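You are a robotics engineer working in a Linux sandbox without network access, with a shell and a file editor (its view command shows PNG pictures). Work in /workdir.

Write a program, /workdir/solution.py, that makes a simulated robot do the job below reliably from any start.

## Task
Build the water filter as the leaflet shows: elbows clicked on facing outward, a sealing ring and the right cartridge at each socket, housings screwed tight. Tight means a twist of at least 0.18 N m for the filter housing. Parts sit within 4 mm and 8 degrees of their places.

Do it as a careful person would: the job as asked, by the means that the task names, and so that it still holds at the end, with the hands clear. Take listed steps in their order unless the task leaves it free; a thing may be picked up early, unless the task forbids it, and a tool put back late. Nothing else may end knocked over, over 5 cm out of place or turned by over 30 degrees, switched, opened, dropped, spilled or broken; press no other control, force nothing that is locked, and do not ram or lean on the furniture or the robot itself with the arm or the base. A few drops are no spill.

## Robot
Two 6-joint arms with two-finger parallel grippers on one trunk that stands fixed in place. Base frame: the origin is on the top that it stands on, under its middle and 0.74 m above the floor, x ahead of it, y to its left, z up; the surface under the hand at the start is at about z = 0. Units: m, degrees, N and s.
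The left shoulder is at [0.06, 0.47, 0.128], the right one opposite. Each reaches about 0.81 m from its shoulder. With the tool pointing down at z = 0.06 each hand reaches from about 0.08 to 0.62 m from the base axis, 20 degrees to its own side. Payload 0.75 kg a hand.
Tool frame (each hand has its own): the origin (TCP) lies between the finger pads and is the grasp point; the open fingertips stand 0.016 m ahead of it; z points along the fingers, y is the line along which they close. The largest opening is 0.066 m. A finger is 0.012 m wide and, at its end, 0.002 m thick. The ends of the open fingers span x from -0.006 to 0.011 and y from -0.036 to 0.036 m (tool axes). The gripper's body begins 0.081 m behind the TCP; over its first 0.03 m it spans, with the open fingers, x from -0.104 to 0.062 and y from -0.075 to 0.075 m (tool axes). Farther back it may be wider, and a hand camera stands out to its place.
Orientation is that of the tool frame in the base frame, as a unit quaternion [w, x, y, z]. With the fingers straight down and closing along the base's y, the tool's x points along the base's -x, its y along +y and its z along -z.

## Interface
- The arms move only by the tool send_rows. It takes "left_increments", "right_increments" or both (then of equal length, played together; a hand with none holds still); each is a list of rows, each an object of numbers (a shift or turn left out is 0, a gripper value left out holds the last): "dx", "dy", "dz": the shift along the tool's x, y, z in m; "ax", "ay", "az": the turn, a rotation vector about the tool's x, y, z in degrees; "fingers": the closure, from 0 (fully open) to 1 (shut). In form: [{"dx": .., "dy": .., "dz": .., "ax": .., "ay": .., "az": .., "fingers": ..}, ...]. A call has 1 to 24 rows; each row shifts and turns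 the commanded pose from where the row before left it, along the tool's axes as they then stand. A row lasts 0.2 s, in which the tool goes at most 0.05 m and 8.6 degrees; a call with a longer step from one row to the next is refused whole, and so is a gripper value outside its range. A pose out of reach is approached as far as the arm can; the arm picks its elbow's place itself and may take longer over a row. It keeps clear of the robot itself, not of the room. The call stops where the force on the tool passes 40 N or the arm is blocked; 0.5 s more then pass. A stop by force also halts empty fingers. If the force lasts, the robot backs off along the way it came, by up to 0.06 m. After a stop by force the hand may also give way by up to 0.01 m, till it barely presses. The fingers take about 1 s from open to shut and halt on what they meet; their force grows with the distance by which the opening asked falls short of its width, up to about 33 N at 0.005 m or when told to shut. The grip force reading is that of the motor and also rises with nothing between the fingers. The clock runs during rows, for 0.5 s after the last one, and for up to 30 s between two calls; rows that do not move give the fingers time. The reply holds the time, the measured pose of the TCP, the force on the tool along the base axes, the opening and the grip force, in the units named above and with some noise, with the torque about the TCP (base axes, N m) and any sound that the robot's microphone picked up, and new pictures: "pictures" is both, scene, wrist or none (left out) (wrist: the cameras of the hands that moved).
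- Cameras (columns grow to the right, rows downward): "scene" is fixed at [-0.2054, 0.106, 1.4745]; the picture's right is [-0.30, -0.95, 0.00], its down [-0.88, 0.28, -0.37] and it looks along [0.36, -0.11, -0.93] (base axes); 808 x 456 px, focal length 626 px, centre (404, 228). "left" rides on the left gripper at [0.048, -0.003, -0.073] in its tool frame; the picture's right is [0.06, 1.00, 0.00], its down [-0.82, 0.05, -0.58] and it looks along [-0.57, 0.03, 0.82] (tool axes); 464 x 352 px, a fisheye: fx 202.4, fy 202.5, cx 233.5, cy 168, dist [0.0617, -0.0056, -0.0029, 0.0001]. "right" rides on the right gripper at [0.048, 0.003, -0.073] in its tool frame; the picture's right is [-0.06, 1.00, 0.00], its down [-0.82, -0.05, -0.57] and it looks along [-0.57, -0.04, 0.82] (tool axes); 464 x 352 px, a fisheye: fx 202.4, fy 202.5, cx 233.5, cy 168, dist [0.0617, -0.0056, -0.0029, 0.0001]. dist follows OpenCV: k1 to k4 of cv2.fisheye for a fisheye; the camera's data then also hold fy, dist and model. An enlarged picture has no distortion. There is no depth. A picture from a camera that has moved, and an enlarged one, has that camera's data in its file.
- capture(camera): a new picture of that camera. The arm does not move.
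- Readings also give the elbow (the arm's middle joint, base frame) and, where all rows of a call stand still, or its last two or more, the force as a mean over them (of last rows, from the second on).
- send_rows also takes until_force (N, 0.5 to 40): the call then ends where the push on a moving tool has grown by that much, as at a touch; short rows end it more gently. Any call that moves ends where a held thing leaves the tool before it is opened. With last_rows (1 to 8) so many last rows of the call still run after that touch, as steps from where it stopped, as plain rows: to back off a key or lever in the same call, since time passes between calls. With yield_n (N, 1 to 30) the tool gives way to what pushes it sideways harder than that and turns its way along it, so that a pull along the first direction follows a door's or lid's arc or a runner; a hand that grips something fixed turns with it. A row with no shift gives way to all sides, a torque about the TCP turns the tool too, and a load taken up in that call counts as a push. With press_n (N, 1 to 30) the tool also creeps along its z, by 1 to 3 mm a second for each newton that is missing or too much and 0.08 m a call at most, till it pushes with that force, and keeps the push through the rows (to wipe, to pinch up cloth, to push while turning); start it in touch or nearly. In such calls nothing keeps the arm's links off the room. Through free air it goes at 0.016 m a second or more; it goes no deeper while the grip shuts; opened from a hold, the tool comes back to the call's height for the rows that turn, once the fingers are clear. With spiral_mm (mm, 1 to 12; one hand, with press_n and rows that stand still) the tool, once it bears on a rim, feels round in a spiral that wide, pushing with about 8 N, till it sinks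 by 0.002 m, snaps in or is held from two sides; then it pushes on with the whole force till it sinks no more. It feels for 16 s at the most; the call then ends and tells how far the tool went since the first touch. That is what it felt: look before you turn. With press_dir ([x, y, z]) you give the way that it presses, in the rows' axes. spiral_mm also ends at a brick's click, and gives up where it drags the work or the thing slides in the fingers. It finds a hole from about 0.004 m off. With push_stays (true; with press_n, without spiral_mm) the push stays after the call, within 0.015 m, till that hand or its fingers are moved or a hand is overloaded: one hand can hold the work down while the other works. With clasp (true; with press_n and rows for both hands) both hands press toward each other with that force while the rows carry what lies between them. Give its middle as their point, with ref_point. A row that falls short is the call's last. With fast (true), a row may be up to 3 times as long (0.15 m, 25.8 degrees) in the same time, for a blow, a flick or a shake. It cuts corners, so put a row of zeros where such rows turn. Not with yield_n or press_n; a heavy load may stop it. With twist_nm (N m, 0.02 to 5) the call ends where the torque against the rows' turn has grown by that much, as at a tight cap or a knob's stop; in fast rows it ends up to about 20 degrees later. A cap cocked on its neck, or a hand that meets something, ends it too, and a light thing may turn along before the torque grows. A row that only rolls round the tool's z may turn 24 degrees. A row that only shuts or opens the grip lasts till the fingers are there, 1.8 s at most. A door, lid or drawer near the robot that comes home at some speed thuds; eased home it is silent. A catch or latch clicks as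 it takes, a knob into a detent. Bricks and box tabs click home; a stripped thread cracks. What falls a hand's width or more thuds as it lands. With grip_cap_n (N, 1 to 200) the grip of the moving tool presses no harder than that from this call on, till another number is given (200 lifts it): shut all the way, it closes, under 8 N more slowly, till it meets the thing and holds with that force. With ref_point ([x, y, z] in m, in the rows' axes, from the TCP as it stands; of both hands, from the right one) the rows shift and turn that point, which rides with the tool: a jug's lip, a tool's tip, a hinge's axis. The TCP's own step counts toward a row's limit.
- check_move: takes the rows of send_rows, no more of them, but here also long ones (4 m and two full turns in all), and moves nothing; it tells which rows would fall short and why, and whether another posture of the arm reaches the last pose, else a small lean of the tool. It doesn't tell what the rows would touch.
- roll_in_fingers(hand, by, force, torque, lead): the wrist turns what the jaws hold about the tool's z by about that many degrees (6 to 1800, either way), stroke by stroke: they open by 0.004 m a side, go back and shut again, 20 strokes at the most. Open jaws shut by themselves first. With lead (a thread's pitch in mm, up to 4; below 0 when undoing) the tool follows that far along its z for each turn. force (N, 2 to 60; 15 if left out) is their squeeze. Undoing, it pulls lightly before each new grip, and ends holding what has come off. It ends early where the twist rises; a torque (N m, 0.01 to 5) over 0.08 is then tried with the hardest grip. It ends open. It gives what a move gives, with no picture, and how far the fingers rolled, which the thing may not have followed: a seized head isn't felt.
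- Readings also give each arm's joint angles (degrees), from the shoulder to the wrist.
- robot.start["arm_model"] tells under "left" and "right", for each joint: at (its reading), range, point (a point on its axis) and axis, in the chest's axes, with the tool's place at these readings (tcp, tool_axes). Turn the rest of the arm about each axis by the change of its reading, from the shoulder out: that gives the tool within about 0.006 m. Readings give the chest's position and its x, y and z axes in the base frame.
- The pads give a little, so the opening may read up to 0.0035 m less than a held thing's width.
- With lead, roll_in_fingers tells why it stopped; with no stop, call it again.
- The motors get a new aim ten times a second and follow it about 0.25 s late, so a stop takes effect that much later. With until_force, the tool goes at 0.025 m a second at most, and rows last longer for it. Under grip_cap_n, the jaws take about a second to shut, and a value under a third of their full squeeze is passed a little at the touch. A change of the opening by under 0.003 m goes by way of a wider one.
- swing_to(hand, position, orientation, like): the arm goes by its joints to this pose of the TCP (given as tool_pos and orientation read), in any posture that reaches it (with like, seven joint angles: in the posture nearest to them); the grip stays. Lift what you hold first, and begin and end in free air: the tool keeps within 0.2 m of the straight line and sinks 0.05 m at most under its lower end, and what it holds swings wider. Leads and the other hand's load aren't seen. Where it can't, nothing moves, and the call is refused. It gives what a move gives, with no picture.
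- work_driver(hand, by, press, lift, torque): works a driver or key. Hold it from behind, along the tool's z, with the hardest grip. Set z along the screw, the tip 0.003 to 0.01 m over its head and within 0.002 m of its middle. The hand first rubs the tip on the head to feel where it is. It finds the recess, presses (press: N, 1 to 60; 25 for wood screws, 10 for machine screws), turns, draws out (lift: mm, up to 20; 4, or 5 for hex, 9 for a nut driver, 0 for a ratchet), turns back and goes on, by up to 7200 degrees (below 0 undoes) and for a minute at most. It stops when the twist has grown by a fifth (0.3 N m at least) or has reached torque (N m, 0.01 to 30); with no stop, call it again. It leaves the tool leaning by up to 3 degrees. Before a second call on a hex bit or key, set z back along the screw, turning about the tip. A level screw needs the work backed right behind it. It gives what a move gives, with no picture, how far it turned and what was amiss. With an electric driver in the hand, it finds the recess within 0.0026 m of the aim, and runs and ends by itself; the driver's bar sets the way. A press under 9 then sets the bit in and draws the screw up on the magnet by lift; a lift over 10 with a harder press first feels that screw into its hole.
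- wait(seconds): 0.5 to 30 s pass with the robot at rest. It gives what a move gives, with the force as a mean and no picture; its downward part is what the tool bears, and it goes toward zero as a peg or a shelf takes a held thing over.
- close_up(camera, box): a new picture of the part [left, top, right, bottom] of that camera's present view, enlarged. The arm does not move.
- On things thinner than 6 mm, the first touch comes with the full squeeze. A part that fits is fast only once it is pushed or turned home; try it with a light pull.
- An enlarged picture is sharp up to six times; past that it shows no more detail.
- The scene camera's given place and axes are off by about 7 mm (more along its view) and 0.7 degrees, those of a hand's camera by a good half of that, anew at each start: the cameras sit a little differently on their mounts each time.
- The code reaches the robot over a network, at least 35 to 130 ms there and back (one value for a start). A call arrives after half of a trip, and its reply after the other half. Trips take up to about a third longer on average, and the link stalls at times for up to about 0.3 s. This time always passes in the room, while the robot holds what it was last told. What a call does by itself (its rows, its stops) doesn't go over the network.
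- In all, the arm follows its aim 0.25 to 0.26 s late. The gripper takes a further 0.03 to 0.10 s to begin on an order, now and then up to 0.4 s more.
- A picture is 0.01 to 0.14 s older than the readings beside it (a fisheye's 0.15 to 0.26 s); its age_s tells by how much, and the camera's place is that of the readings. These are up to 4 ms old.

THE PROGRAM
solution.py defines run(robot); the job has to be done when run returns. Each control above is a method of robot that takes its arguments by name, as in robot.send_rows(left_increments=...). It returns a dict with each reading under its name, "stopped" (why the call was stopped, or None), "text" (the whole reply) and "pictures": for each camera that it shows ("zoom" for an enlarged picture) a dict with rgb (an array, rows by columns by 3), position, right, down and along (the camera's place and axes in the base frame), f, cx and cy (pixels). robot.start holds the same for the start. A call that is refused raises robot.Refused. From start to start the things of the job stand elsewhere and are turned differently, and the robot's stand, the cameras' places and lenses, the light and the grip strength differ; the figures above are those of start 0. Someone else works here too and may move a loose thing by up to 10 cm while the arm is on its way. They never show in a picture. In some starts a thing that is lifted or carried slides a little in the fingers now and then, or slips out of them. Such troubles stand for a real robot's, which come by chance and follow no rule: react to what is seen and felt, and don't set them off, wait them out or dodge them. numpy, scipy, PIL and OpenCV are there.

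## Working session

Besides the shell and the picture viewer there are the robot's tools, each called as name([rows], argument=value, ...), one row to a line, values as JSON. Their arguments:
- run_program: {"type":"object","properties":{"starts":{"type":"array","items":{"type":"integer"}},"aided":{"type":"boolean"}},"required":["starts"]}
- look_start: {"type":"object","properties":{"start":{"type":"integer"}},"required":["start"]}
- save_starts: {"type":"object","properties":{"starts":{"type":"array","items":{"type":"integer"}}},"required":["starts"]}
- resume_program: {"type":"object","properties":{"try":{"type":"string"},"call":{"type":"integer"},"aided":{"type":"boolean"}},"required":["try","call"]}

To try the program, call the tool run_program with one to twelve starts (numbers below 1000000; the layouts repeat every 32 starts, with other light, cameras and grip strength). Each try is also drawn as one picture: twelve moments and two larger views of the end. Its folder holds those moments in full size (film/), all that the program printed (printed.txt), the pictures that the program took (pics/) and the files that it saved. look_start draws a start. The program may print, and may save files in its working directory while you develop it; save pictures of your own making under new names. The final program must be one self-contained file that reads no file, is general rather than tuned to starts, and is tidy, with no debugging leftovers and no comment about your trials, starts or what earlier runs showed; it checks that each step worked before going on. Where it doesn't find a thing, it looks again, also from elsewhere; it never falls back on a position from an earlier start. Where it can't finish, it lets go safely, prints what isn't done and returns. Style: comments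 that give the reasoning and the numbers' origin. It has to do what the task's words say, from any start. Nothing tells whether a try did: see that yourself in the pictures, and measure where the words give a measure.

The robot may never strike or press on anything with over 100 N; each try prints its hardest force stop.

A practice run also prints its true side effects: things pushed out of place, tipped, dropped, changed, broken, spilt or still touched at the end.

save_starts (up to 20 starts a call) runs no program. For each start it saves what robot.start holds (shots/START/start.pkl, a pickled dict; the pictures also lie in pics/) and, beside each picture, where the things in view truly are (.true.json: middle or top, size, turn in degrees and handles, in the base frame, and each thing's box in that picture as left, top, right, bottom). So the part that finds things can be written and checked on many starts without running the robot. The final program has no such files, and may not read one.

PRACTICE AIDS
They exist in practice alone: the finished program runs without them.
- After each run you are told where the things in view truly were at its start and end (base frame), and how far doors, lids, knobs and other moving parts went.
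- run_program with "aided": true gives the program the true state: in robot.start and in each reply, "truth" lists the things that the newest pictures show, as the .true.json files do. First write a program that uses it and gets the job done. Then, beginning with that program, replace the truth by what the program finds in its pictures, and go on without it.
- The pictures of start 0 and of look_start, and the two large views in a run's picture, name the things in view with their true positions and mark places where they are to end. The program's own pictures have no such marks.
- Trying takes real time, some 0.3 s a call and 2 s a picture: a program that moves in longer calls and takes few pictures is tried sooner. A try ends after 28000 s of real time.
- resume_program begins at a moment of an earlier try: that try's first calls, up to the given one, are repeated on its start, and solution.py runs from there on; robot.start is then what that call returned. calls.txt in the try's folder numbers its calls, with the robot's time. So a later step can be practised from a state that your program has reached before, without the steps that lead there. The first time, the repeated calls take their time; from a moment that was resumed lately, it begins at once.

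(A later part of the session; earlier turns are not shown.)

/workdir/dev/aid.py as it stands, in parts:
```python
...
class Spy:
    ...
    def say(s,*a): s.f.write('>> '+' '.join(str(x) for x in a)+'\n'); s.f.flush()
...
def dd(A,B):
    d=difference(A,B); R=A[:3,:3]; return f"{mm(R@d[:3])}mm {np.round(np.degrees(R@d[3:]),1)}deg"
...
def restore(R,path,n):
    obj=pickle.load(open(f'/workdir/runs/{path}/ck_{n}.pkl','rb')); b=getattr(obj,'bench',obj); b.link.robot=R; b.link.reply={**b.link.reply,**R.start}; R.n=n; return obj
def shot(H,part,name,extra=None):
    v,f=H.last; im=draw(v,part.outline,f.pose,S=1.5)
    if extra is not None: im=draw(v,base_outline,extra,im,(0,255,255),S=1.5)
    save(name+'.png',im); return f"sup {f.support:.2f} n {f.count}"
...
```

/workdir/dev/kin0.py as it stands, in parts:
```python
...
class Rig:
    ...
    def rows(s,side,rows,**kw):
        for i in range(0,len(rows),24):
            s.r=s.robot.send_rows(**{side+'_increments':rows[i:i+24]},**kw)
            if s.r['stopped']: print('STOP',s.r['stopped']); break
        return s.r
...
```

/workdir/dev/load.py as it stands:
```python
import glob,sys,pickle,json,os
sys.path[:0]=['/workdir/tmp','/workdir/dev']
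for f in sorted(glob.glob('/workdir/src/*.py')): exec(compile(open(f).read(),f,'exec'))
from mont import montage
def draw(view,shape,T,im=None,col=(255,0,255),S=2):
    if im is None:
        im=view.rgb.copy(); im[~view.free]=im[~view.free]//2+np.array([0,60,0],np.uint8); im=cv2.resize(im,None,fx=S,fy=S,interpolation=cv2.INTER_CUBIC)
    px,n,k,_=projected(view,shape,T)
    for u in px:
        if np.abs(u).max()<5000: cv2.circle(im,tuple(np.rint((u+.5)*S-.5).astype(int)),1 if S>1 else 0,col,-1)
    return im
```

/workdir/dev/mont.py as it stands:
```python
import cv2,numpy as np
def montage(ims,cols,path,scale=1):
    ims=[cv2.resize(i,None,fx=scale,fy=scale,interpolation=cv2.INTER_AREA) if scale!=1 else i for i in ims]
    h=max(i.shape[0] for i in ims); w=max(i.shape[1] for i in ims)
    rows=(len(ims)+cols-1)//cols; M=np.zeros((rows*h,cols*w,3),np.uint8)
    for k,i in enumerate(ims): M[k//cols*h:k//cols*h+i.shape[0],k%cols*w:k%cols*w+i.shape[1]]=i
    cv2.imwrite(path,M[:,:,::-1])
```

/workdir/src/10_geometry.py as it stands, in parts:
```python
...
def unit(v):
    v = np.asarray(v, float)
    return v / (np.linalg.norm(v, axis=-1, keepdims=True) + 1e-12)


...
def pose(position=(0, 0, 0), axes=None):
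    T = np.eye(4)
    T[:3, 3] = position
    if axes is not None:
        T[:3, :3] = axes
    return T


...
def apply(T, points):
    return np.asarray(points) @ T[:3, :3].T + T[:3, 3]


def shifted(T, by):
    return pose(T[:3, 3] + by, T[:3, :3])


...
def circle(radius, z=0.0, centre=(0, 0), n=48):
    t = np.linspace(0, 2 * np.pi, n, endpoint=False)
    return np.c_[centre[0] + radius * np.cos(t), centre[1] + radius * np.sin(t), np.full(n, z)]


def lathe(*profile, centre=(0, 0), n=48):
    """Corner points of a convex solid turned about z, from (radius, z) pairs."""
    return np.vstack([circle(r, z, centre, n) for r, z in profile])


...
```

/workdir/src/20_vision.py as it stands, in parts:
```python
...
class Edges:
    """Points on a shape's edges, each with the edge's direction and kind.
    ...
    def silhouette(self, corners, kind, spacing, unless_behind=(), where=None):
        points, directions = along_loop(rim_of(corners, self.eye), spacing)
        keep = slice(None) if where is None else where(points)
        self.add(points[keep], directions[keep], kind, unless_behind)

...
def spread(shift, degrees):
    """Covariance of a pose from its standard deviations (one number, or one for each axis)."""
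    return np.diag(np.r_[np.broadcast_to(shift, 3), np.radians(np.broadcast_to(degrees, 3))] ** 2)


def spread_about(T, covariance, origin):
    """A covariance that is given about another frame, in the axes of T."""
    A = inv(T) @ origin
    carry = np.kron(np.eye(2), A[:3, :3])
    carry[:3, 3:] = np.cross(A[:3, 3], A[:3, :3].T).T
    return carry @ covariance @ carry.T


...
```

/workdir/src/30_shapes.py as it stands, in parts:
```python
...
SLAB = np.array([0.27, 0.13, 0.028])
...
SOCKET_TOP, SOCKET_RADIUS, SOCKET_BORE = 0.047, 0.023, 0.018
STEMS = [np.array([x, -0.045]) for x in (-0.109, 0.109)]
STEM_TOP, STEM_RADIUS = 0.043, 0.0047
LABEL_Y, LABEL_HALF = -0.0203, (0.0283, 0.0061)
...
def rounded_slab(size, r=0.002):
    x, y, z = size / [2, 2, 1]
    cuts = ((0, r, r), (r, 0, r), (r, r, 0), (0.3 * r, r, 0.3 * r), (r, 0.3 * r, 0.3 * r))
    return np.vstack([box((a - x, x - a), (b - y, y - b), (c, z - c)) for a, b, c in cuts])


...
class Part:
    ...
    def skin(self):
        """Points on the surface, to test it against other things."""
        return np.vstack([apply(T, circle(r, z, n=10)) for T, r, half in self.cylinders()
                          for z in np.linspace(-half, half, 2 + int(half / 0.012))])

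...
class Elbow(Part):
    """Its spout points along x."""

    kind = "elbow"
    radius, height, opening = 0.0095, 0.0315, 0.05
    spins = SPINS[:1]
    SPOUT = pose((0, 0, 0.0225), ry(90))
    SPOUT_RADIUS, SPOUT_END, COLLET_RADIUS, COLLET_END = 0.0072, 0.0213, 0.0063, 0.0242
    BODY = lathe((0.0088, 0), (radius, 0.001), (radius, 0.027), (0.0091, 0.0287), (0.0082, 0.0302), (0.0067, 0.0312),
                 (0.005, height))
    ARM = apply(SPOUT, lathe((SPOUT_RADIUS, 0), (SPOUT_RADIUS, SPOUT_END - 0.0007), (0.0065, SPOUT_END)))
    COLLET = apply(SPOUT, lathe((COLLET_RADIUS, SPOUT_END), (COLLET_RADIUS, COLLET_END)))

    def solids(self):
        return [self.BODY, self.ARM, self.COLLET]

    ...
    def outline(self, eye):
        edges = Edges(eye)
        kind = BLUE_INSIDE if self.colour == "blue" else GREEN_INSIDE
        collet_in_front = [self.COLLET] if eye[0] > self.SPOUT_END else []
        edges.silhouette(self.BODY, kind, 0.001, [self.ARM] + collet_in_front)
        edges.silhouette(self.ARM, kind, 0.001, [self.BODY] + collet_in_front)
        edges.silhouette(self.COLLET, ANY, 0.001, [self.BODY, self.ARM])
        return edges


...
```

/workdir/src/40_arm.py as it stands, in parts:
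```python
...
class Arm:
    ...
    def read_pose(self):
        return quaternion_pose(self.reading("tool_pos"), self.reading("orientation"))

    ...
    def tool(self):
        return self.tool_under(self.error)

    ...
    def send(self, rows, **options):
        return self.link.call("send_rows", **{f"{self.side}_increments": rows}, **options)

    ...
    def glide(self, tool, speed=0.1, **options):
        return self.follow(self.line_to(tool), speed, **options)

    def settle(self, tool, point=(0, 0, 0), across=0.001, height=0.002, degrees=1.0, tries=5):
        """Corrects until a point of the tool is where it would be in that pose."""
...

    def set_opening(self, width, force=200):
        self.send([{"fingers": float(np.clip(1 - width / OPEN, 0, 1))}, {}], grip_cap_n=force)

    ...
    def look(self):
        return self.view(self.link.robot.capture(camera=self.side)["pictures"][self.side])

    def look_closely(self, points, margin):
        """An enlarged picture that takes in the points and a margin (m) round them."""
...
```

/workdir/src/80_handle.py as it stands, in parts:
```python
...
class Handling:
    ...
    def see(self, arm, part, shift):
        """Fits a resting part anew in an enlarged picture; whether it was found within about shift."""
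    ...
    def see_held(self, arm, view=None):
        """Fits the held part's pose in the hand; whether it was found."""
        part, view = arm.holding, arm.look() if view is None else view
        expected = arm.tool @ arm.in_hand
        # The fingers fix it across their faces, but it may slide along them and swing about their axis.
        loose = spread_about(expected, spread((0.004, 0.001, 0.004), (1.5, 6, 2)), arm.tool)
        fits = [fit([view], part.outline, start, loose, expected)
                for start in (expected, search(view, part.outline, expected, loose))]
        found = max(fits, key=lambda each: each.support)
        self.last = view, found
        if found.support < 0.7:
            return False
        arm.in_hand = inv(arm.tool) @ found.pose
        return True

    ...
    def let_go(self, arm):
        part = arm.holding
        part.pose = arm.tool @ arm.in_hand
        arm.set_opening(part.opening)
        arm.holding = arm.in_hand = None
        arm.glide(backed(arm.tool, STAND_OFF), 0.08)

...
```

```bash
cd /workdir; for r in 010_start21 010_start3; do sed -n '/calibrated/,$p' runs/$r/spy.txt | cut -c1-230; done; cd dev; cat > m.py <<'E'
import sys,cv2,glob
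from mont import montage
cols=int(sys.argv[1]); scale=float(sys.argv[2]); fs=[f for a in sys.argv[3:] for f in sorted(glob.glob(a))]
print(fs); montage([cv2.imread(f)[:,:,::-1] for f in fs],cols,'/workdir/tmp/a.png',scale)
E
python m.py 3 0.9 ../runs/010_start{21,3}/{held,hover,z0.03}.png
```

```text
>> checkpoint 43 calibrated
>> blue elbow 3.5392492675314737 right 0.2236320972442627 [[ 0.919  0.208 -0.335  0.   ]
 [ 0.195 -0.978 -0.071  0.   ]
 [-0.342  0.    -0.94   0.031]
 [ 0.     0.     0.     1.   ]]
#44 t=76.6 send_rows {'right_increments': 2, 'grip_cap_n': 200} [0.2575, -0.4085, 0.2982] F[2.5, 1.5, 2.9] M[0.01, 0.09, -0.03] w=0.0501 
#45 t=79.3 send_rows {'right_increments': 10} [0.3049, -0.3061, 0.0963] F[-1.0, -0.6, 1.6] M[-0.08, 0.02, -0.05] w=0.0501 
#46 t=79.3 close_up {'camera': 'right', 'box': [195, 43, 275, 146]}  F M w= 
#47 t=81.1 send_rows {'right_increments': 5} [0.314, -0.3124, 0.0649] F[0.5, 0.4, 1.1] M[-0.05, 0.03, -0.02] w=0.0501 
#48 t=82.1 send_rows {'right_increments': 2} [0.3152, -0.3144, 0.0628] F[0.3, 0.7, 0.3] M[-0.1, 0.02, -0.03] w=0.0501 
#49 t=82.1 close_up {'camera': 'right', 'box': [200, 61, 280, 167]}  F M w= 
#50 t=84.1 send_rows {'right_increments': 6} [0.3202, -0.3188, 0.0404] F[0.9, 0.2, 1.1] M[-0.07, 0.06, -0.06] w=0.0501 
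#51 t=85.6 send_rows {'right_increments': 2, 'grip_cap_n': 200} [0.3198, -0.3194, 0.0384] F[0.2, 2.2, 2.0] M[-0.06, -0.03, 0.0] w=0.0174 
#52 t=87.6 send_rows {'right_increments': 7} [0.3192, -0.3206, 0.0753] F[-0.3, 1.3, -3.0] M[0.05, -0.06, 0.03] w=0.0174 
#53 t=87.6 capture {'camera': 'right'}  F M w= taken
>> picked True 0.0174 sup 0.87 n 55 [-2.3  0.5  0.6]mm [-0.3  3.4  1.3]deg
#54 t=91.0 send_rows {'right_increments': 11} [0.1853, -0.0519, 0.1128] F[-1.3, -2.9, 0.5] M[0.04, 0.03, -0.02] w=0.0174 
#55 t=91.0 capture {'camera': 'right'}  F M w= taken
>> base [-0.1  0.3  0.6]mm [ 0.1 -0.  -0. ]deg
>> sup 0.89 n 55 [-2.9  1.2  0.3]mm [-0.9  3.   2.2]deg
#56 t=92.7 send_rows {'right_increments': 3} [0.181, -0.046, 0.1087] F[-0.3, -2.9, -0.8] M[0.11, 0.0, 0.04] w=0.0174 
#57 t=93.8 send_rows {'right_increments': 2} [0.1808, -0.047, 0.1085] F[-1.3, -2.2, 0.1] M[0.05, 0.0, 0.05] w=0.0174 
>> True [0.2 0.9 0.3]mm [-0.1 -0.3 -0.1]deg
#58 t=93.8 capture {'camera': 'right'}  F M w= taken
>> base [ 0.1 -0.3  0.5]mm [ 0.  -0.1 -0. ]deg
#59 t=93.8 close_up {'camera': 'right', 'box': [201, 35, 272, 153]}  F M w= 
>> sup 0.56 n 23 [-2.9  1.2  0.3]mm [-0.9  3.   2.2]deg
#60 t=96.1 send_rows {'right_increments': 5} [0.1784, -0.0464, 0.0926] F[0.0, 1.1, 1.5] M[-0.09, 0.03, -0.08] w=0.0174 
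#61 t=97.3 send_rows {'right_increments': 3} [0.1798, -0.0491, 0.0881] F[-0.9, 0.6, 1.5] M[-0.05, 0.06, -0.03] w=0.0174 
#62 t=98.3 send_rows {'right_increments': 2} [0.1813, -0.0491, 0.0879] F[0.8, -0.6, 0.9] M[-0.07, 0.03, -0.05] w=0.0174 
>> True [ 0.5 -0.6 -0.4]mm [-0.1 -0.1 -0. ]deg
#63 t=98.3 capture {'camera': 'right'}  F M w= taken
>> base [-0.1  0.1  0.5]mm [ 0.  -0.   0.1]deg
#64 t=98.3 close_up {'camera': 'right', 'box': [204, 51, 276, 154]}  F M w= 
>> sup 0.65 n 26 [-2.9  1.2  0.3]mm [-0.9  3.   2.2]deg
>> checkpoint 64 hover
>> checkpoint 43 calibrated
>> blue elbow 4.0 right 0.23145508766174316 [[-1.     0.     0.     0.003]
 [ 0.     1.     0.     0.   ]
 [ 0.     0.    -1.     0.031]
 [ 0.     0.     0.     1.   ]]
#44 t=72.5 send_rows {'right_increments': 2, 'grip_cap_n': 200} [0.2593, -0.4196, 0.2927] F[0.8, 0.9, 1.5] M[0.03, 0.03, 0.01] w=0.05 
#45 t=78.0 send_rows {'right_increments': 24} [0.2068, -0.2953, 0.0848] F[0.6, -0.1, 1.6] M[-0.03, 0.04, 0.01] w=0.05 
#46 t=78.0 close_up {'camera': 'right', 'box': [197, 71, 270, 171]}  F M w= 
#47 t=80.0 send_rows {'right_increments': 5} [0.2087, -0.291, 0.0488] F[0.1, 0.5, 2.1] M[-0.08, 0.0, 0.0] w=0.05 
#48 t=80.0 close_up {'camera': 'right', 'box': [199, 86, 269, 188]}  F M w= 
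#49 t=81.9 send_rows {'right_increments': 6} [0.2105, -0.2905, 0.0258] F[1.0, 0.1, 1.2] M[-0.04, 0.1, 0.0] w=0.05 
#50 t=83.3 send_rows {'right_increments': 2, 'grip_cap_n': 200} [0.2103, -0.2907, 0.0253] F[0.3, 1.3, 4.8] M[0.01, 0.0, 0.01] w=0.018 
#51 t=85.2 send_rows {'right_increments': 7} [0.2092, -0.2949, 0.0608] F[-0.3, 0.7, -2.8] M[0.07, -0.1, -0.02] w=0.018 
#52 t=85.2 capture {'camera': 'right'}  F M w= taken
>> picked True 0.018 sup 0.85 n 80 [-3.1 -0.3  3.4]mm [-0.   0.9  0.1]deg
#53 t=88.0 send_rows {'right_increments': 8} [0.1396, -0.1183, 0.112] F[0.4, -3.1, -1.7] M[0.08, -0.02, 0.03] w=0.0179 
#54 t=88.0 capture {'camera': 'right'}  F M w= taken
>> base [0.1 0.1 0.7]mm [ 0.1 -0.  -0. ]deg
>> sup 0.54 n 49 [-3.1 -0.3  3.4]mm [-0.   0.9  0.1]deg
#55 t=89.6 send_rows {'right_increments': 2} [0.137, -0.1173, 0.1106] F[-0.4, -1.4, 0.6] M[-0.11, -0.06, 0.0] w=0.0179 
>> True [-0.4  0.5  1.5]mm [ 0.1 -0.2 -0.2]deg
#56 t=89.6 capture {'camera': 'right'}  F M w= taken
>> base [-0.1 -0.1  0.5]mm [0. 0. 0.]deg
#57 t=89.6 close_up {'camera': 'right', 'box': [202, 75, 268, 167]}  F M w= 
>> sup 0.94 n 31 [-1.6 -0.1  2. ]mm [-0.   2.3  0.1]deg
#58 t=91.7 send_rows {'right_increments': 5} [0.1343, -0.1158, 0.09] F[-0.3, -0.2, 0.7] M[-0.1, 0.0, 0.02] w=0.0179 
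#59 t=92.7 send_rows {'right_increments': 2} [0.1355, -0.1181, 0.0867] F[-0.8, 1.3, 1.7] M[-0.09, 0.04, -0.01] w=0.0176 
>> True [-0.4  0.2 -1. ]mm [0.1 0.  0.1]deg
#60 t=92.7 capture {'camera': 'right'}  F M w= taken
>> base [ 0.1 -0.1  0.1]mm [ 0.  0. -0.]deg
#61 t=92.7 close_up {'camera': 'right', 'box': [200, 81, 268, 167]}  F M w= 
>> sup 0.91 n 29 [-1.1 -0.   0.7]mm [0.1 1.9 0. ]deg
>> checkpoint 61 hover
['../runs/010_start21/held.png', '../runs/010_start21/hover.png', '../runs/010_start21/z0.03.png', '../runs/010_start3/held.png', '../runs/010_start3/hover.png', '../runs/010_start3/z0.03.png']
```

View /workdir/tmp/a.png

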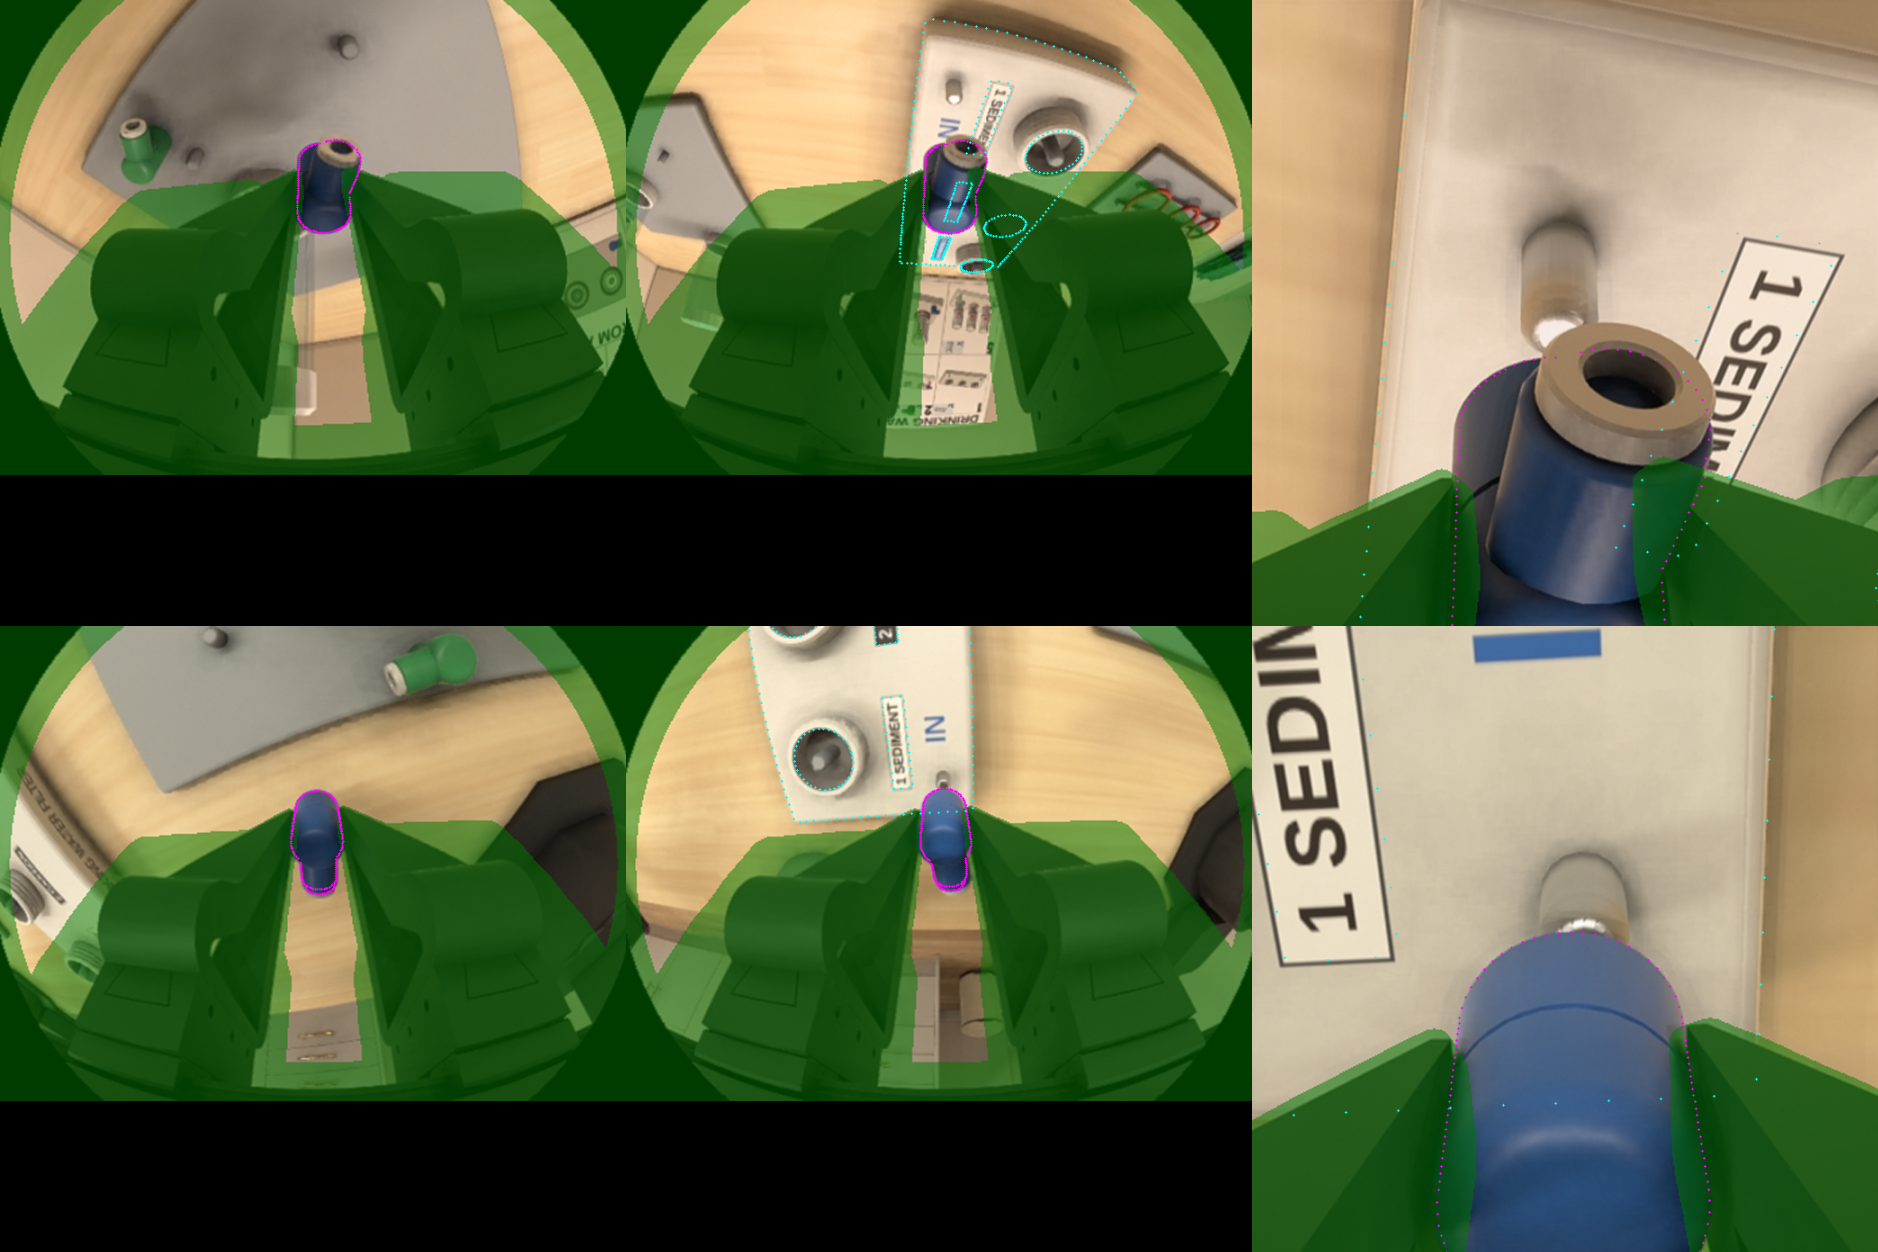

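```bash
cd /workdir/dev && ls ../runs/010_start3/pics | tail -22; ls ../runs/010_start3/film; python m.py 3 1.3 $(ls ../runs/010_start3/pics/*.png | tail -8 | sed -n '1,3p;6,8p'); cat $(ls ../runs/010_start3/pics/*true.json | tail -1) | head -c 900
```

```text
048_right.json
048_right.png
051_right.json
051_right.png
053_scene.json
053_scene.png
057_zoom.json
057_zoom.png
059_zoom.json
059_zoom.png
064_right.json
064_right.png
066_right.json
066_right.png
069_right.json
069_right.png
070_zoom.json
070_zoom.png
073_right.json
073_right.png
074_zoom.json
074_zoom.png
00_0s.png
01_6s.png
02_21s.png
03_27s.png
04_32s.png
05_45s.png
06_54s.png
07_67s.png
08_71s.png
09_78s.png
10_90s.png
11_93s.png
['../runs/010_start3/pics/057_zoom.png', '../runs/010_start3/pics/059_zoom.png', '../runs/010_start3/pics/064_right.png', '../runs/010_start3/pics/070_zoom.png', '../runs/010_start3/pics/073_right.png', '../runs/010_start3/pics/074_zoom.png']ls: cannot access '../runs/010_start3/pics/*true.json': No such file or directory
```

View /workdir/tmp/a.png

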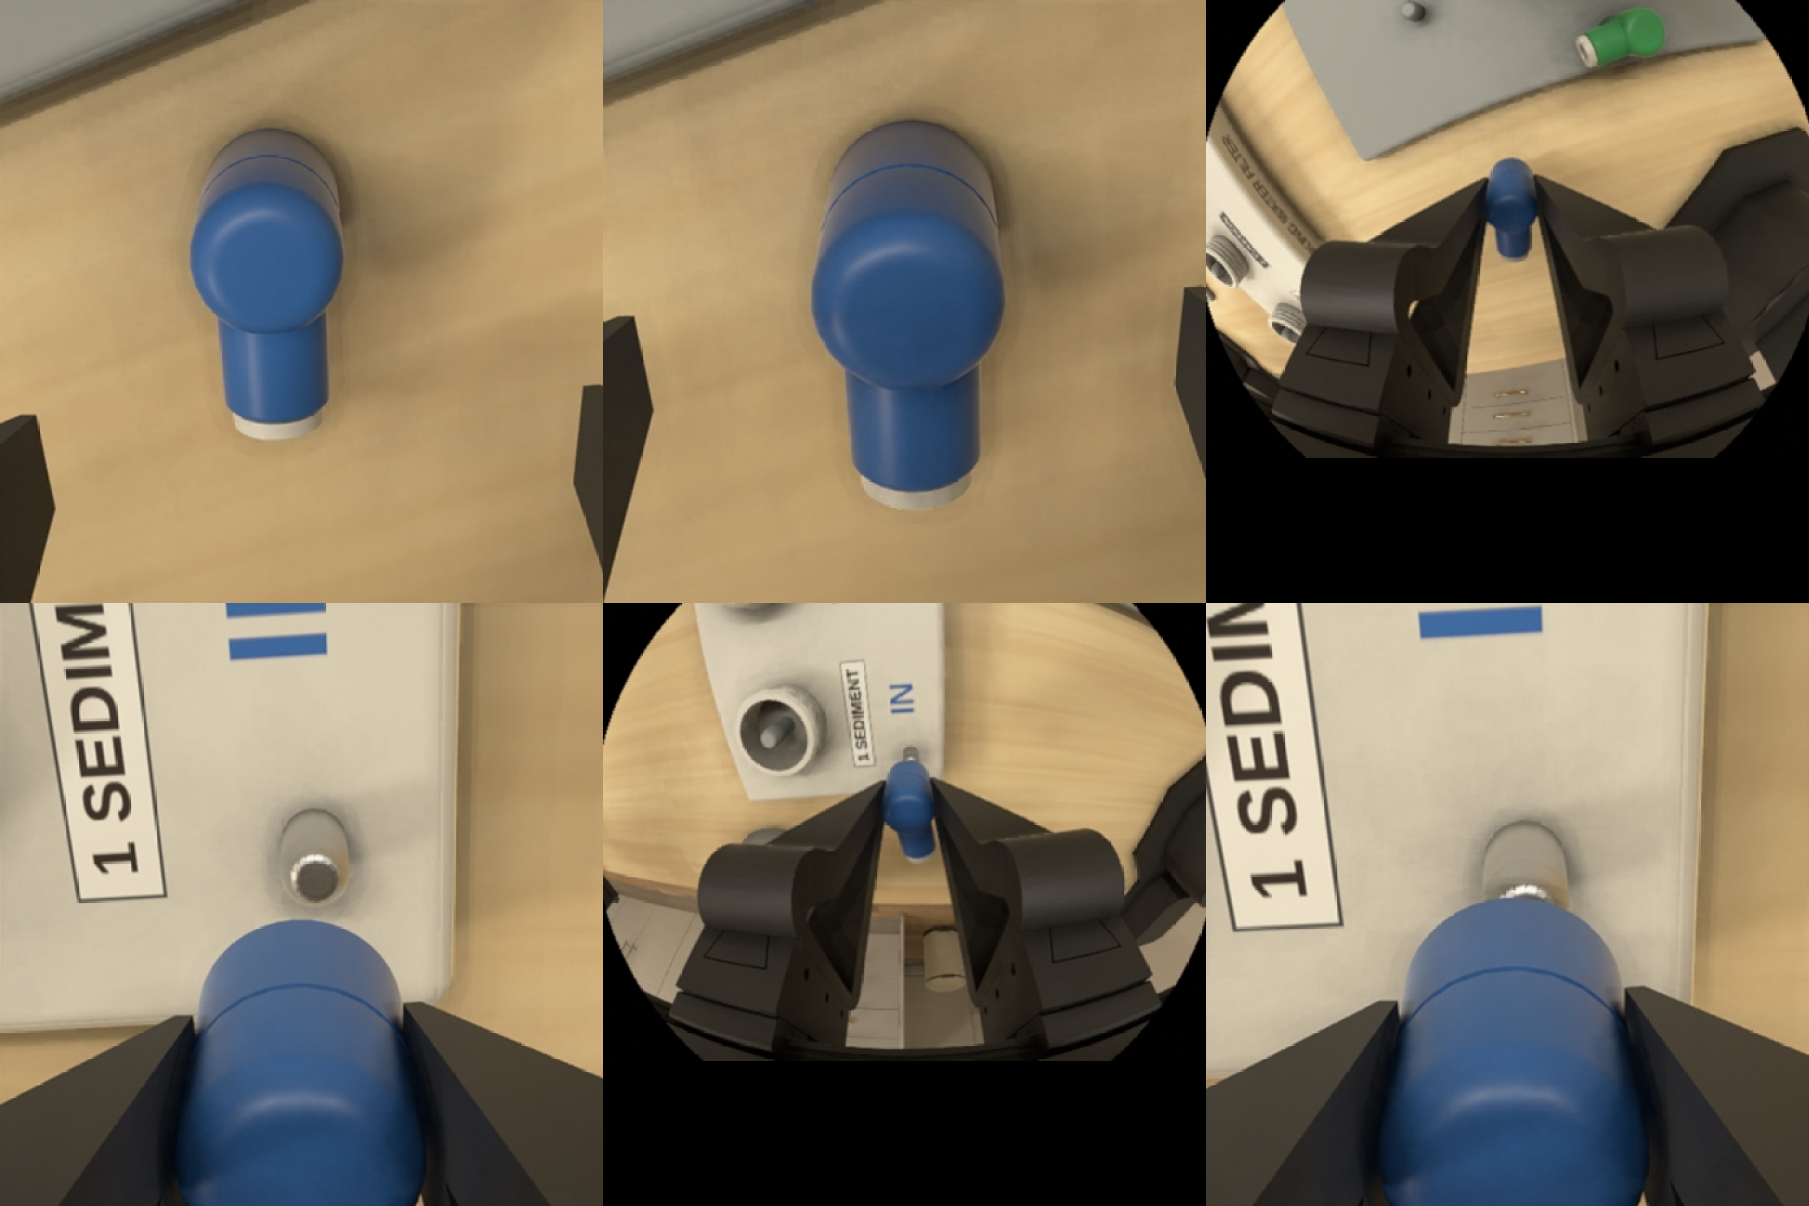

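```bash
cd /workdir && python - <<'E'
s=open('src/30_shapes.py').read()
s=s.replace('''        collet_in_front = [self.COLLET] if eye[0] > self.SPOUT_END else []
        edges.silhouette(self.BODY, kind, 0.001, [self.ARM] + collet_in_front)
        edges.silhouette(self.ARM, kind, 0.001, [self.BODY] + collet_in_front)
        edges.silhouette(self.COLLET, ANY, 0.001, [self.BODY, self.ARM])
''','''        towards = unit(eye - self.SPOUT[:3, 3])
        collet_in_front = [self.COLLET] if towards[0] > 0.2 else []
        edges.silhouette(self.BODY, kind, 0.001, [self.ARM] + collet_in_front)
        edges.silhouette(self.ARM, kind, 0.001, [self.BODY] + collet_in_front)
        edges.silhouette(self.COLLET, ANY, 0.001, [] if collet_in_front else [self.BODY, self.ARM])
        if towards[0] > 0.4:
            edges.silhouette(apply(self.SPOUT, circle(self.SPOUT_BORE, self.COLLET_END)), DARK_INSIDE, 0.001)
        if towards[2] < -0.5:
            edges.silhouette(circle(STEM_RADIUS), DARK_INSIDE, 0.001)
''').replace("SPOUT_RADIUS, SPOUT_END, COLLET_RADIUS, COLLET_END = 0.0072, 0.0213, 0.0063, 0.0242","SPOUT_RADIUS, SPOUT_BORE, SPOUT_END, COLLET_RADIUS, COLLET_END = 0.0072, 0.0034, 0.0213, 0.0063, 0.0242")
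open('src/30_shapes.py','w').write(s)
E
cd dev; cat > stem.py <<'E'
from aid import *
ims=[]
for r in ('010_start21','010_start3'):
    for z,B in pickle.load(open(f'../runs/{r}/log.pkl','rb')):
        def sh(eye):
            e=Edges(eye); e.silhouette(lathe((.0043,.028),(.0043,.040),(.003,.043),centre=STEMS[0]),ANY,.0005); e.silhouette(circle(.003,.043,STEMS[0]),ANY,.0005)
            x=-.087;hx,hy=LABEL_HALF;e.silhouette(box((x-hx,x+hx),(LABEL_Y-hy,LABEL_Y+hy),(SLAB[2],)),ANY,.001); e.silhouette(rounded_slab(SLAB),ANY,.001); return e
        z.free[:]=True
        ims.append(draw(z,sh,B,S=2))
montage(ims,2,'../tmp/a.png',.9)
E
python stem.py
```

```text
(no output)
```

View /workdir/tmp/a.png

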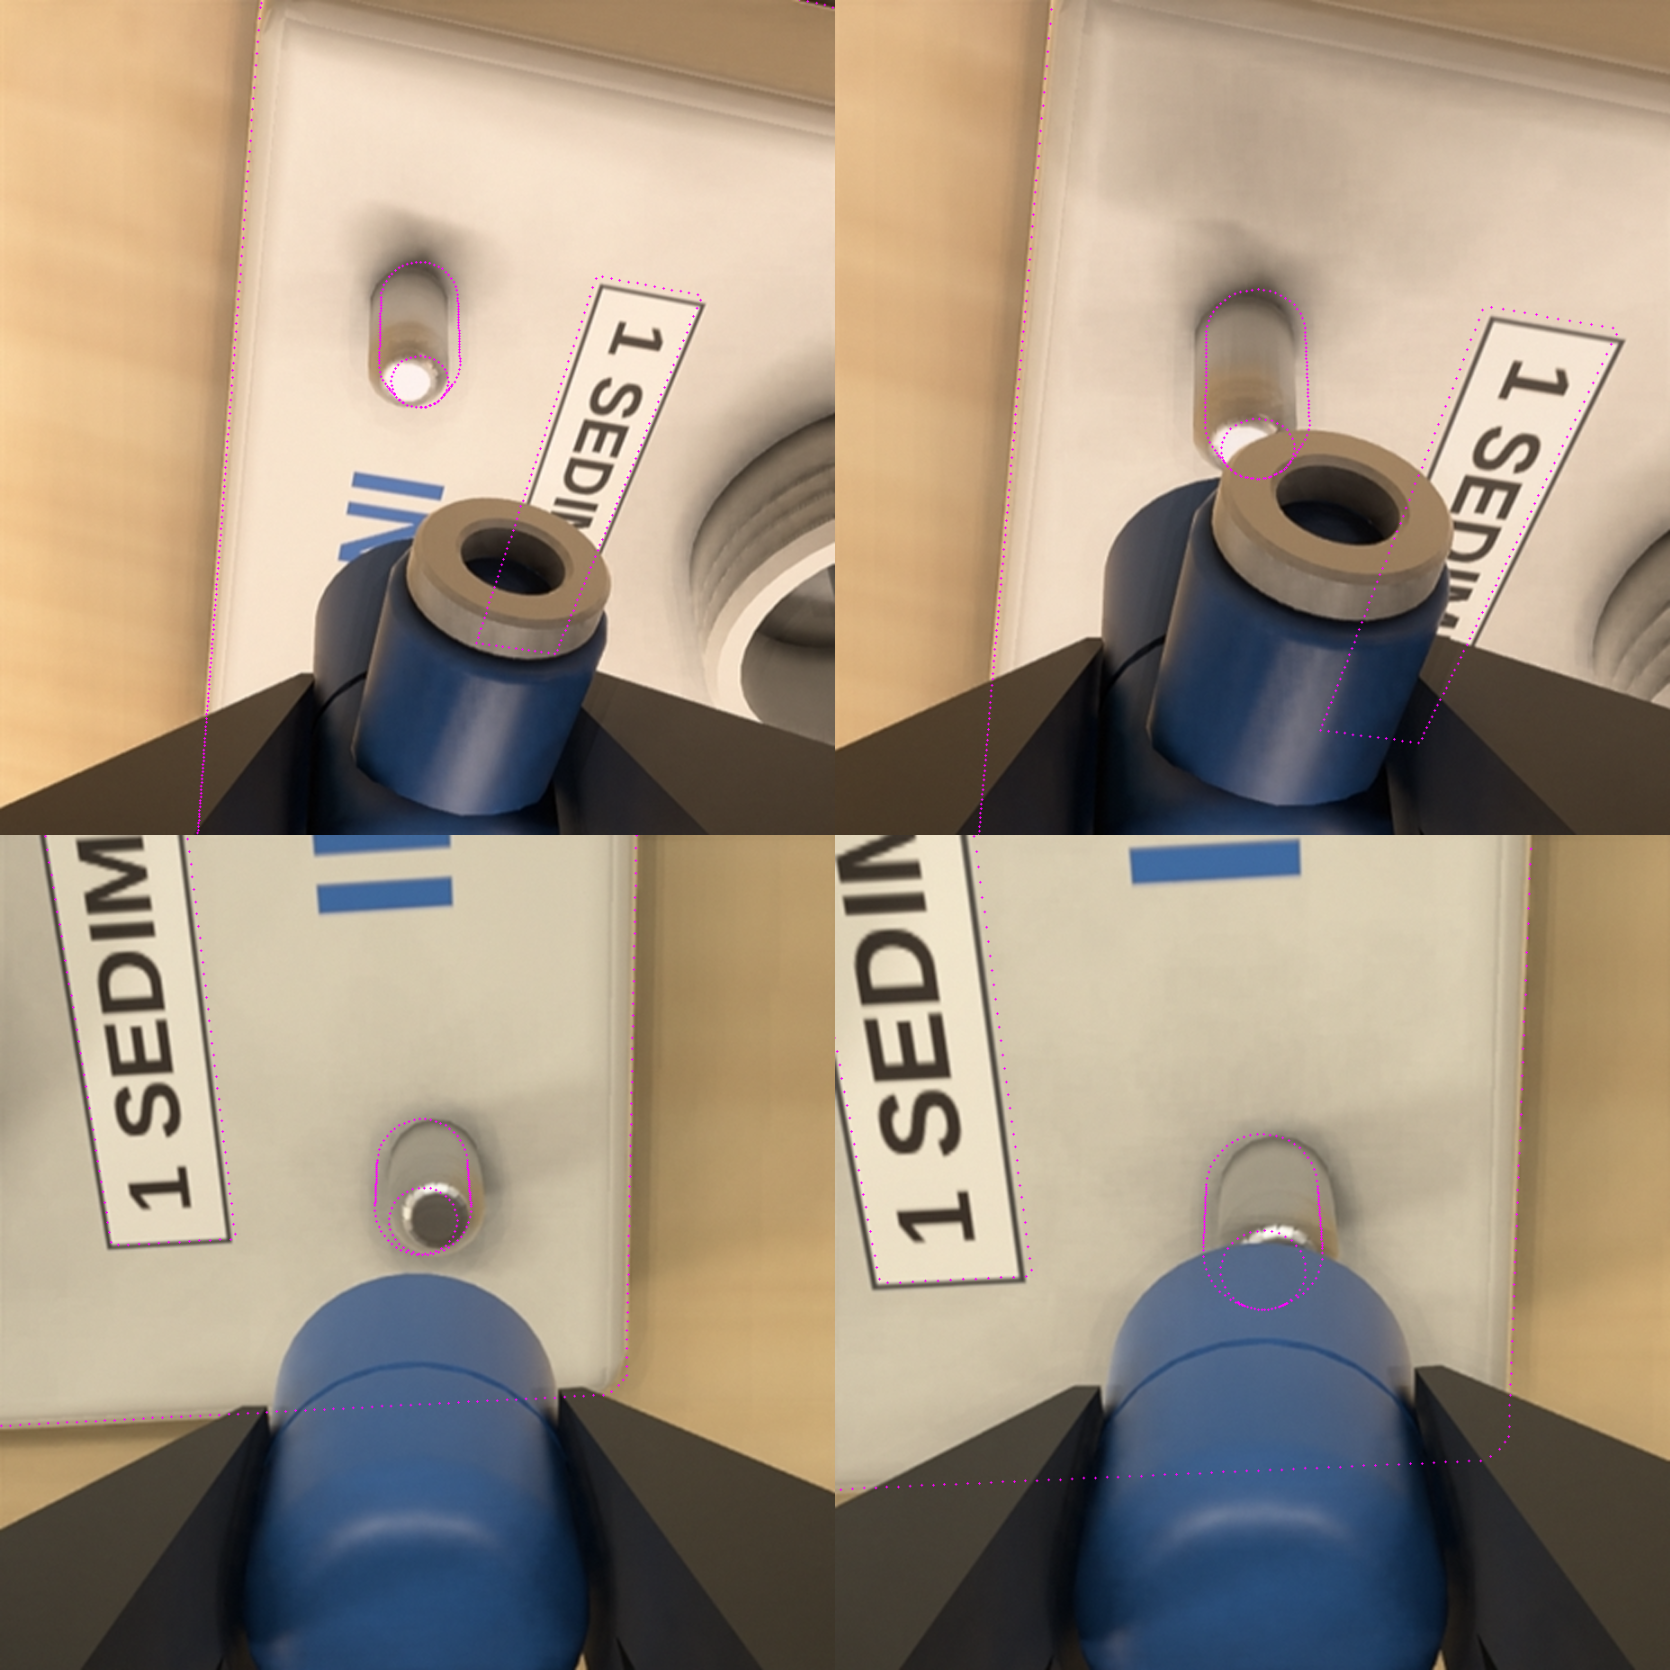

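```bash
cd /workdir && python - <<'E'
s=open('src/30_shapes.py').read()
s=s.replace("np.array([x, -0.045])","np.array([x, -0.0462])").replace("0.043, 0.0047","0.043, 0.0043")
open('src/30_shapes.py','w').write(s)
s=open('src/80_handle.py').read()
s=s.replace('''        part, view = arm.holding, arm.look() if view is None else view
        expected = arm.tool @ arm.in_hand
        # The fingers fix it across their faces, but it may slide along them and swing about their axis.
        loose = spread_about(expected, spread((0.004, 0.001, 0.004), (1.5, 6, 2)), arm.tool)
''','''        part, expected = arm.holding, arm.tool @ arm.in_hand
        view = arm.look_closely(apply(expected, part.skin()), 0.008) if view is None else view
        # The fingers fix it across their faces, but it may slide along them, swing, and roll between them.
        loose = spread_about(expected, spread((0.004, 0.001, 0.004), (1.5, 6, 2)), arm.tool) + spread(0, (0, 0, 8))
''')
open('src/80_handle.py','w').write(s)
s=open('src/40_arm.py').read()
s=s.replace('''    def set_opening(''','''    def press(self, newtons, rows, **options):
        """Pushes straight down for so many rows."""
        down = -self.read_pose[2, :3]
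        return self.send([{}] * rows, press_n=newtons, press_dir=down.tolist(), **options)

    def set_opening(''')
open('src/40_arm.py','w').write(s)
E
cat > solution.py <<'E'
import sys; sys.path.insert(0,'/workdir/dev')
from aid import *
@guard
def run(R):
    H=restore(R,*(('010_start3',61) if R.start['t']<95 else ('010_start21',64))); b=H.bench
    a,part,seat,B=H.cur; seat=pose((*STEMS[0],SLAB[2]),rz(180))
    for k,up in enumerate((.025,.02)):
        old=a.in_hand; H.see_held(a); R.say(shot(H,part,f'z{k}',B),dd(old,a.in_hand))
        T=shifted(B@seat,up*Z)@inv(a.in_hand); a.glide(T); R.say(a.settle(T,a.in_hand[:3,3],across=.0006),dd(T,a.tool))
    def st(): R.say('foot',dd(B@seat,a.tool@a.in_hand))
    for k in range(7):
        a.glide(shifted(a.tool,-.003*Z),.02); st()
    R.say(H.see_held(a),shot(H,part,f'z2',B)); st()
    for n in (8,15,25):
        r=a.press(n,8); st()
    R.say(H.see_held(a),shot(H,part,f'z3',B)); st()
    H.let_go(a); R.say(H.see(a,part,.003),shot(H,part,'z4'),dd(B@seat,part.pose))
E
```

```text
(no output)
```

resume_program(try="010_start3", call=61, aided=true)

```text
start 3: the program ran to its end; ended at 122 s after 24 calls; force stops 0; side effects: none; picture: runs/011_start3/film.png
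truly, at the start (base frame, m): filter base middle [0.231, -0.063, 0.027], turned 4.0 degrees; sealing ring middle [0.277, 0.385, 0.023], turned 79.0 degrees; sediment cartridge middle [0.37, 0.283, 0.065], turned 79.0 degrees; sealing ring middle [0.262, 0.304, 0.023], turned 79.0 degrees; carbon cartridge middle [0.319, 0.092, 0.053], turned 163.0 degrees; sealing ring middle [0.246, 0.224, 0.023], turned 79.0 degrees; membrane cartridge middle [0.341, 0.397, 0.065], turned -117.0 degrees; filter housing middle [0.428, -0.32, 0.075], turned 79.0 degrees; filter housing middle [0.307, -0.342, 0.075], turned -164.0 degrees; filter housing middle [0.449, -0.43, 0.075], turned 98.0 degrees; blue elbow middle [0.199, -0.285, 0.016], turned -17.0 degrees; green elbow middle [0.245, -0.351, 0.028], turned 97.0 degrees; ribbed board middle [0.33, 0.291, 0.014], turned -101.0 degrees; leaflet middle [0.62, -0.011, 0.133], turned -87.0 degrees; peg board middle [0.356, -0.337, 0.012], turned -90.0 degrees
truly, at the end (base frame, m): filter base middle [0.231, -0.063, 0.027], turned 4.0 degrees; sealing ring middle [0.277, 0.385, 0.023], turned 79.0 degrees; sediment cartridge middle [0.37, 0.283, 0.065], turned 79.0 degrees; sealing ring middle [0.262, 0.304, 0.023], turned 79.0 degrees; carbon cartridge middle [0.319, 0.092, 0.053], turned 163.0 degrees; sealing ring middle [0.246, 0.224, 0.023], turned 79.0 degrees; membrane cartridge middle [0.341, 0.397, 0.065], turned -117.0 degrees; filter housing middle [0.428, -0.32, 0.075], turned 79.0 degrees; filter housing middle [0.307, -0.342, 0.075], turned -164.0 degrees; filter housing middle [0.449, -0.43, 0.075], turned 98.0 degrees; blue elbow middle [0.105, -0.09, 0.038], turned 28.0 degrees; green elbow middle [0.245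, -0.351, 0.028], turned 97.0 degrees; ribbed board middle [0.33, 0.291, 0.014], turned -101.0 degrees; peg board middle [0.356, -0.337, 0.012], turned -90.0 degrees; folded t-shirt middle [0.326, 0.7, 0.03], turned -89.0 degrees; red t-shirt middle [0.114, 0.692, 0.02], its own corners (two of the hem, then the upper outer ends) [[0.07, 0.713, 0.001], [0.102, 0.709, 0.002], [0.052, 0.722, 0.003], [0.145, 0.638, 0.001]], the middle of its top edge [0.122, 0.761, 0.002], 28% lying open
```

```bash
cd /workdir && cat runs/011_start3/spy.txt | cut -c1-330; cd dev; python m.py 3 0.8 ../runs/011_start3/z?.png
```

```text
#62 t=0 close_up {'camera': 'right', 'box': [196, 101, 273, 218]}  F M w= 
>> sup 0.96 n 82 [ 0.3  0.  -1.3]mm [ 0.1 -2.4 -9.1]deg
#63 t=94.9 send_rows {'right_increments': 5} [0.137, -0.1182, 0.0808] F[0.9, -0.1, 1.2] M[-0.11, 0.02, -0.01] w=0.0177 
#64 t=95.9 send_rows {'right_increments': 2} [0.1345, -0.1182, 0.0801] F[0.2, -0.8, 0.4] M[0.07, 0.01, 0.0] w=0.0177 
>> True [ 0.2  0.2 -0.3]mm [-0.   0.1 -0. ]deg
#65 t=95.9 close_up {'camera': 'right', 'box': [195, 101, 275, 219]}  F M w= 
>> sup 0.96 n 80 [ 0. -0. -0.]mm [ 0.1 -0.   0.1]deg
#66 t=97.5 send_rows {'right_increments': 2} [0.1336, -0.1194, 0.0751] F[0.8, 0.3, 1.7] M[-0.1, 0.03, -0.03] w=0.0177 
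#67 t=98.5 send_rows {'right_increments': 2} [0.1334, -0.1197, 0.0744] F[-1.4, -1.0, 0.3] M[0.01, 0.01, 0.0] w=0.0177 
#68 t=99.5 send_rows {'right_increments': 2} [0.1332, -0.1198, 0.0734] F[-0.1, -3.7, -0.6] M[0.08, -0.01, -0.02] w=0.0177 
#69 t=100.4 send_rows {'right_increments': 2} [0.1332, -0.1191, 0.0739] F[-0.8, -2.0, -1.0] M[-0.07, -0.01, 0.02] w=0.0177 
#70 t=101.4 send_rows {'right_increments': 2} [0.1343, -0.1178, 0.0753] F[0.0, -2.6, -0.3] M[0.01, -0.07, 0.02] w=0.0177 
>> True [ 0.2  0.6 -0.1]mm [-0.1  0.1 -0.3]deg
#71 t=102.8 send_rows {'right_increments': 4} [0.1348, -0.1171, 0.0751] F[-0.1, -0.4, 0.5] M[-0.06, -0.01, 0.0] w=0.0177 
>> foot [ 0.7  1.4 19.7]mm [ 0.2  0.1 -0.3]deg
#72 t=104.1 send_rows {'right_increments': 4} [0.1351, -0.1153, 0.0738] F[-0.6, -0.8, 2.0] M[-0.07, -0.03, 0.02] w=0.0177 
>> foot [ 1.   3.3 18.5]mm [ 0.5  0.1 -0.2]deg
#73 t=105.5 send_rows {'right_increments': 4} [0.1351, -0.1139, 0.0718] F[-0.4, 0.4, 1.0] M[-0.09, 0.0, 0.0] w=0.0177 
>> foot [ 1.2  4.7 16.5]mm [ 0.6  0.  -0.3]deg
#74 t=107.0 send_rows {'right_increments': 4} [0.1352, -0.1131, 0.0701] F[-1.1, -1.0, 8.3] M[-0.17, 0.01, -0.03] w=0.0177 
>> foot [ 1.4  5.5 14.8]mm [ 0.7  0.  -0.2]deg
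#75 t=108.4 send_rows {'right_increments': 4} [0.1352, -0.1127, 0.07] F[-0.3, -2.9, 15.6] M[-0.31, 0.02, -0.04] w=0.0177 
>> foot [ 1.5  6.2 14.8]mm [ 1.1 -0.1 -0.2]deg
#76 t=109.8 send_rows {'right_increments': 4} [0.1353, -0.1122, 0.0698] F[-0.3, -2.7, 17.3] M[-0.3, 0.03, -0.04] w=0.0177 
>> foot [ 1.6  6.9 14.6]mm [ 1.5 -0.2 -0.2]deg
#77 t=111.2 send_rows {'right_increments': 4} [0.1354, -0.1113, 0.0696] F[-0.9, -4.3, 21.2] M[-0.36, 0.03, -0.04] w=0.0177 
>> foot [ 1.8  7.9 14.5]mm [ 1.8 -0.2 -0.3]deg
#78 t=111.2 close_up {'camera': 'right', 'box': [195, 101, 275, 219]}  F M w= 
>> True sup 1.00 n 83
>> foot [ 1.8  7.3 14.7]mm [ 0.3 -0.8 -0.8]deg
#79 t=113.8 send_rows {'right_increments': 8, 'press_n': 8, 'press_dir': [-0.07417633812229202, -0.021246689896167535, 0.9970187806812988]} [0.1353, -0.1127, 0.0696] F[-0.5, -0.6, 12.0] M[-0.15, 0.01, -0.03] w=0.0177 
>> foot [ 1.6  5.7 14.7]mm [-0.2 -0.7 -0.7]deg
#80 t=115.9 send_rows {'right_increments': 8, 'press_n': 15, 'press_dir': [-0.0742200472953237, -0.029313497573213724, 0.9968109667532281]} [0.1354, -0.1121, 0.0694] F[-0.1, -1.1, 15.0] M[-0.24, 0.05, -0.01] w=0.0177 
>> foot [ 1.8  6.4 14.5]mm [ 0.1 -0.9 -0.7]deg
#81 t=118.1 send_rows {'right_increments': 8, 'press_n': 25, 'press_dir': [-0.07618123527675941, -0.025297715803320013, 0.9967730157698098]} [0.1367, -0.1087, 0.0682] F[-0.3, -2.0, 27.4] M[-0.37, 0.02, -0.08] w=0.0179 
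>> foot [ 3.5 10.4 13.5]mm [ 1.2 -1.1 -1. ]deg
#82 t=118.1 close_up {'camera': 'right', 'box': [194, 101, 274, 219]}  F M w= 
>> True sup 0.94 n 78
>> foot [ 2.4 10.  13.8]mm [-0.1  2.6  0.5]deg
#83 t=120.1 send_rows {'right_increments': 2, 'grip_cap_n': 200} [0.1359, -0.1134, 0.0539] F[0.1, 0.3, 1.5] M[-0.05, 0.0, 0.0] w=0.0498 
#84 t=122.0 send_rows {'right_increments': 7} [0.1354, -0.118, 0.0978] F[0.2, 1.1, -2.2] M[0.07, -0.08, 0.02] w=0.0498 
#85 t=122.0 close_up {'camera': 'right', 'box': [178, 83, 258, 190]}  F M w= 
>> False sup 0.11 n 18 [ 2.4 10.  13.8]mm [-0.1  2.6  0.5]deg
['../runs/011_start3/z0.png', '../runs/011_start3/z1.png', '../runs/011_start3/z2.png', '../runs/011_start3/z3.png', '../runs/011_start3/z4.png']
```

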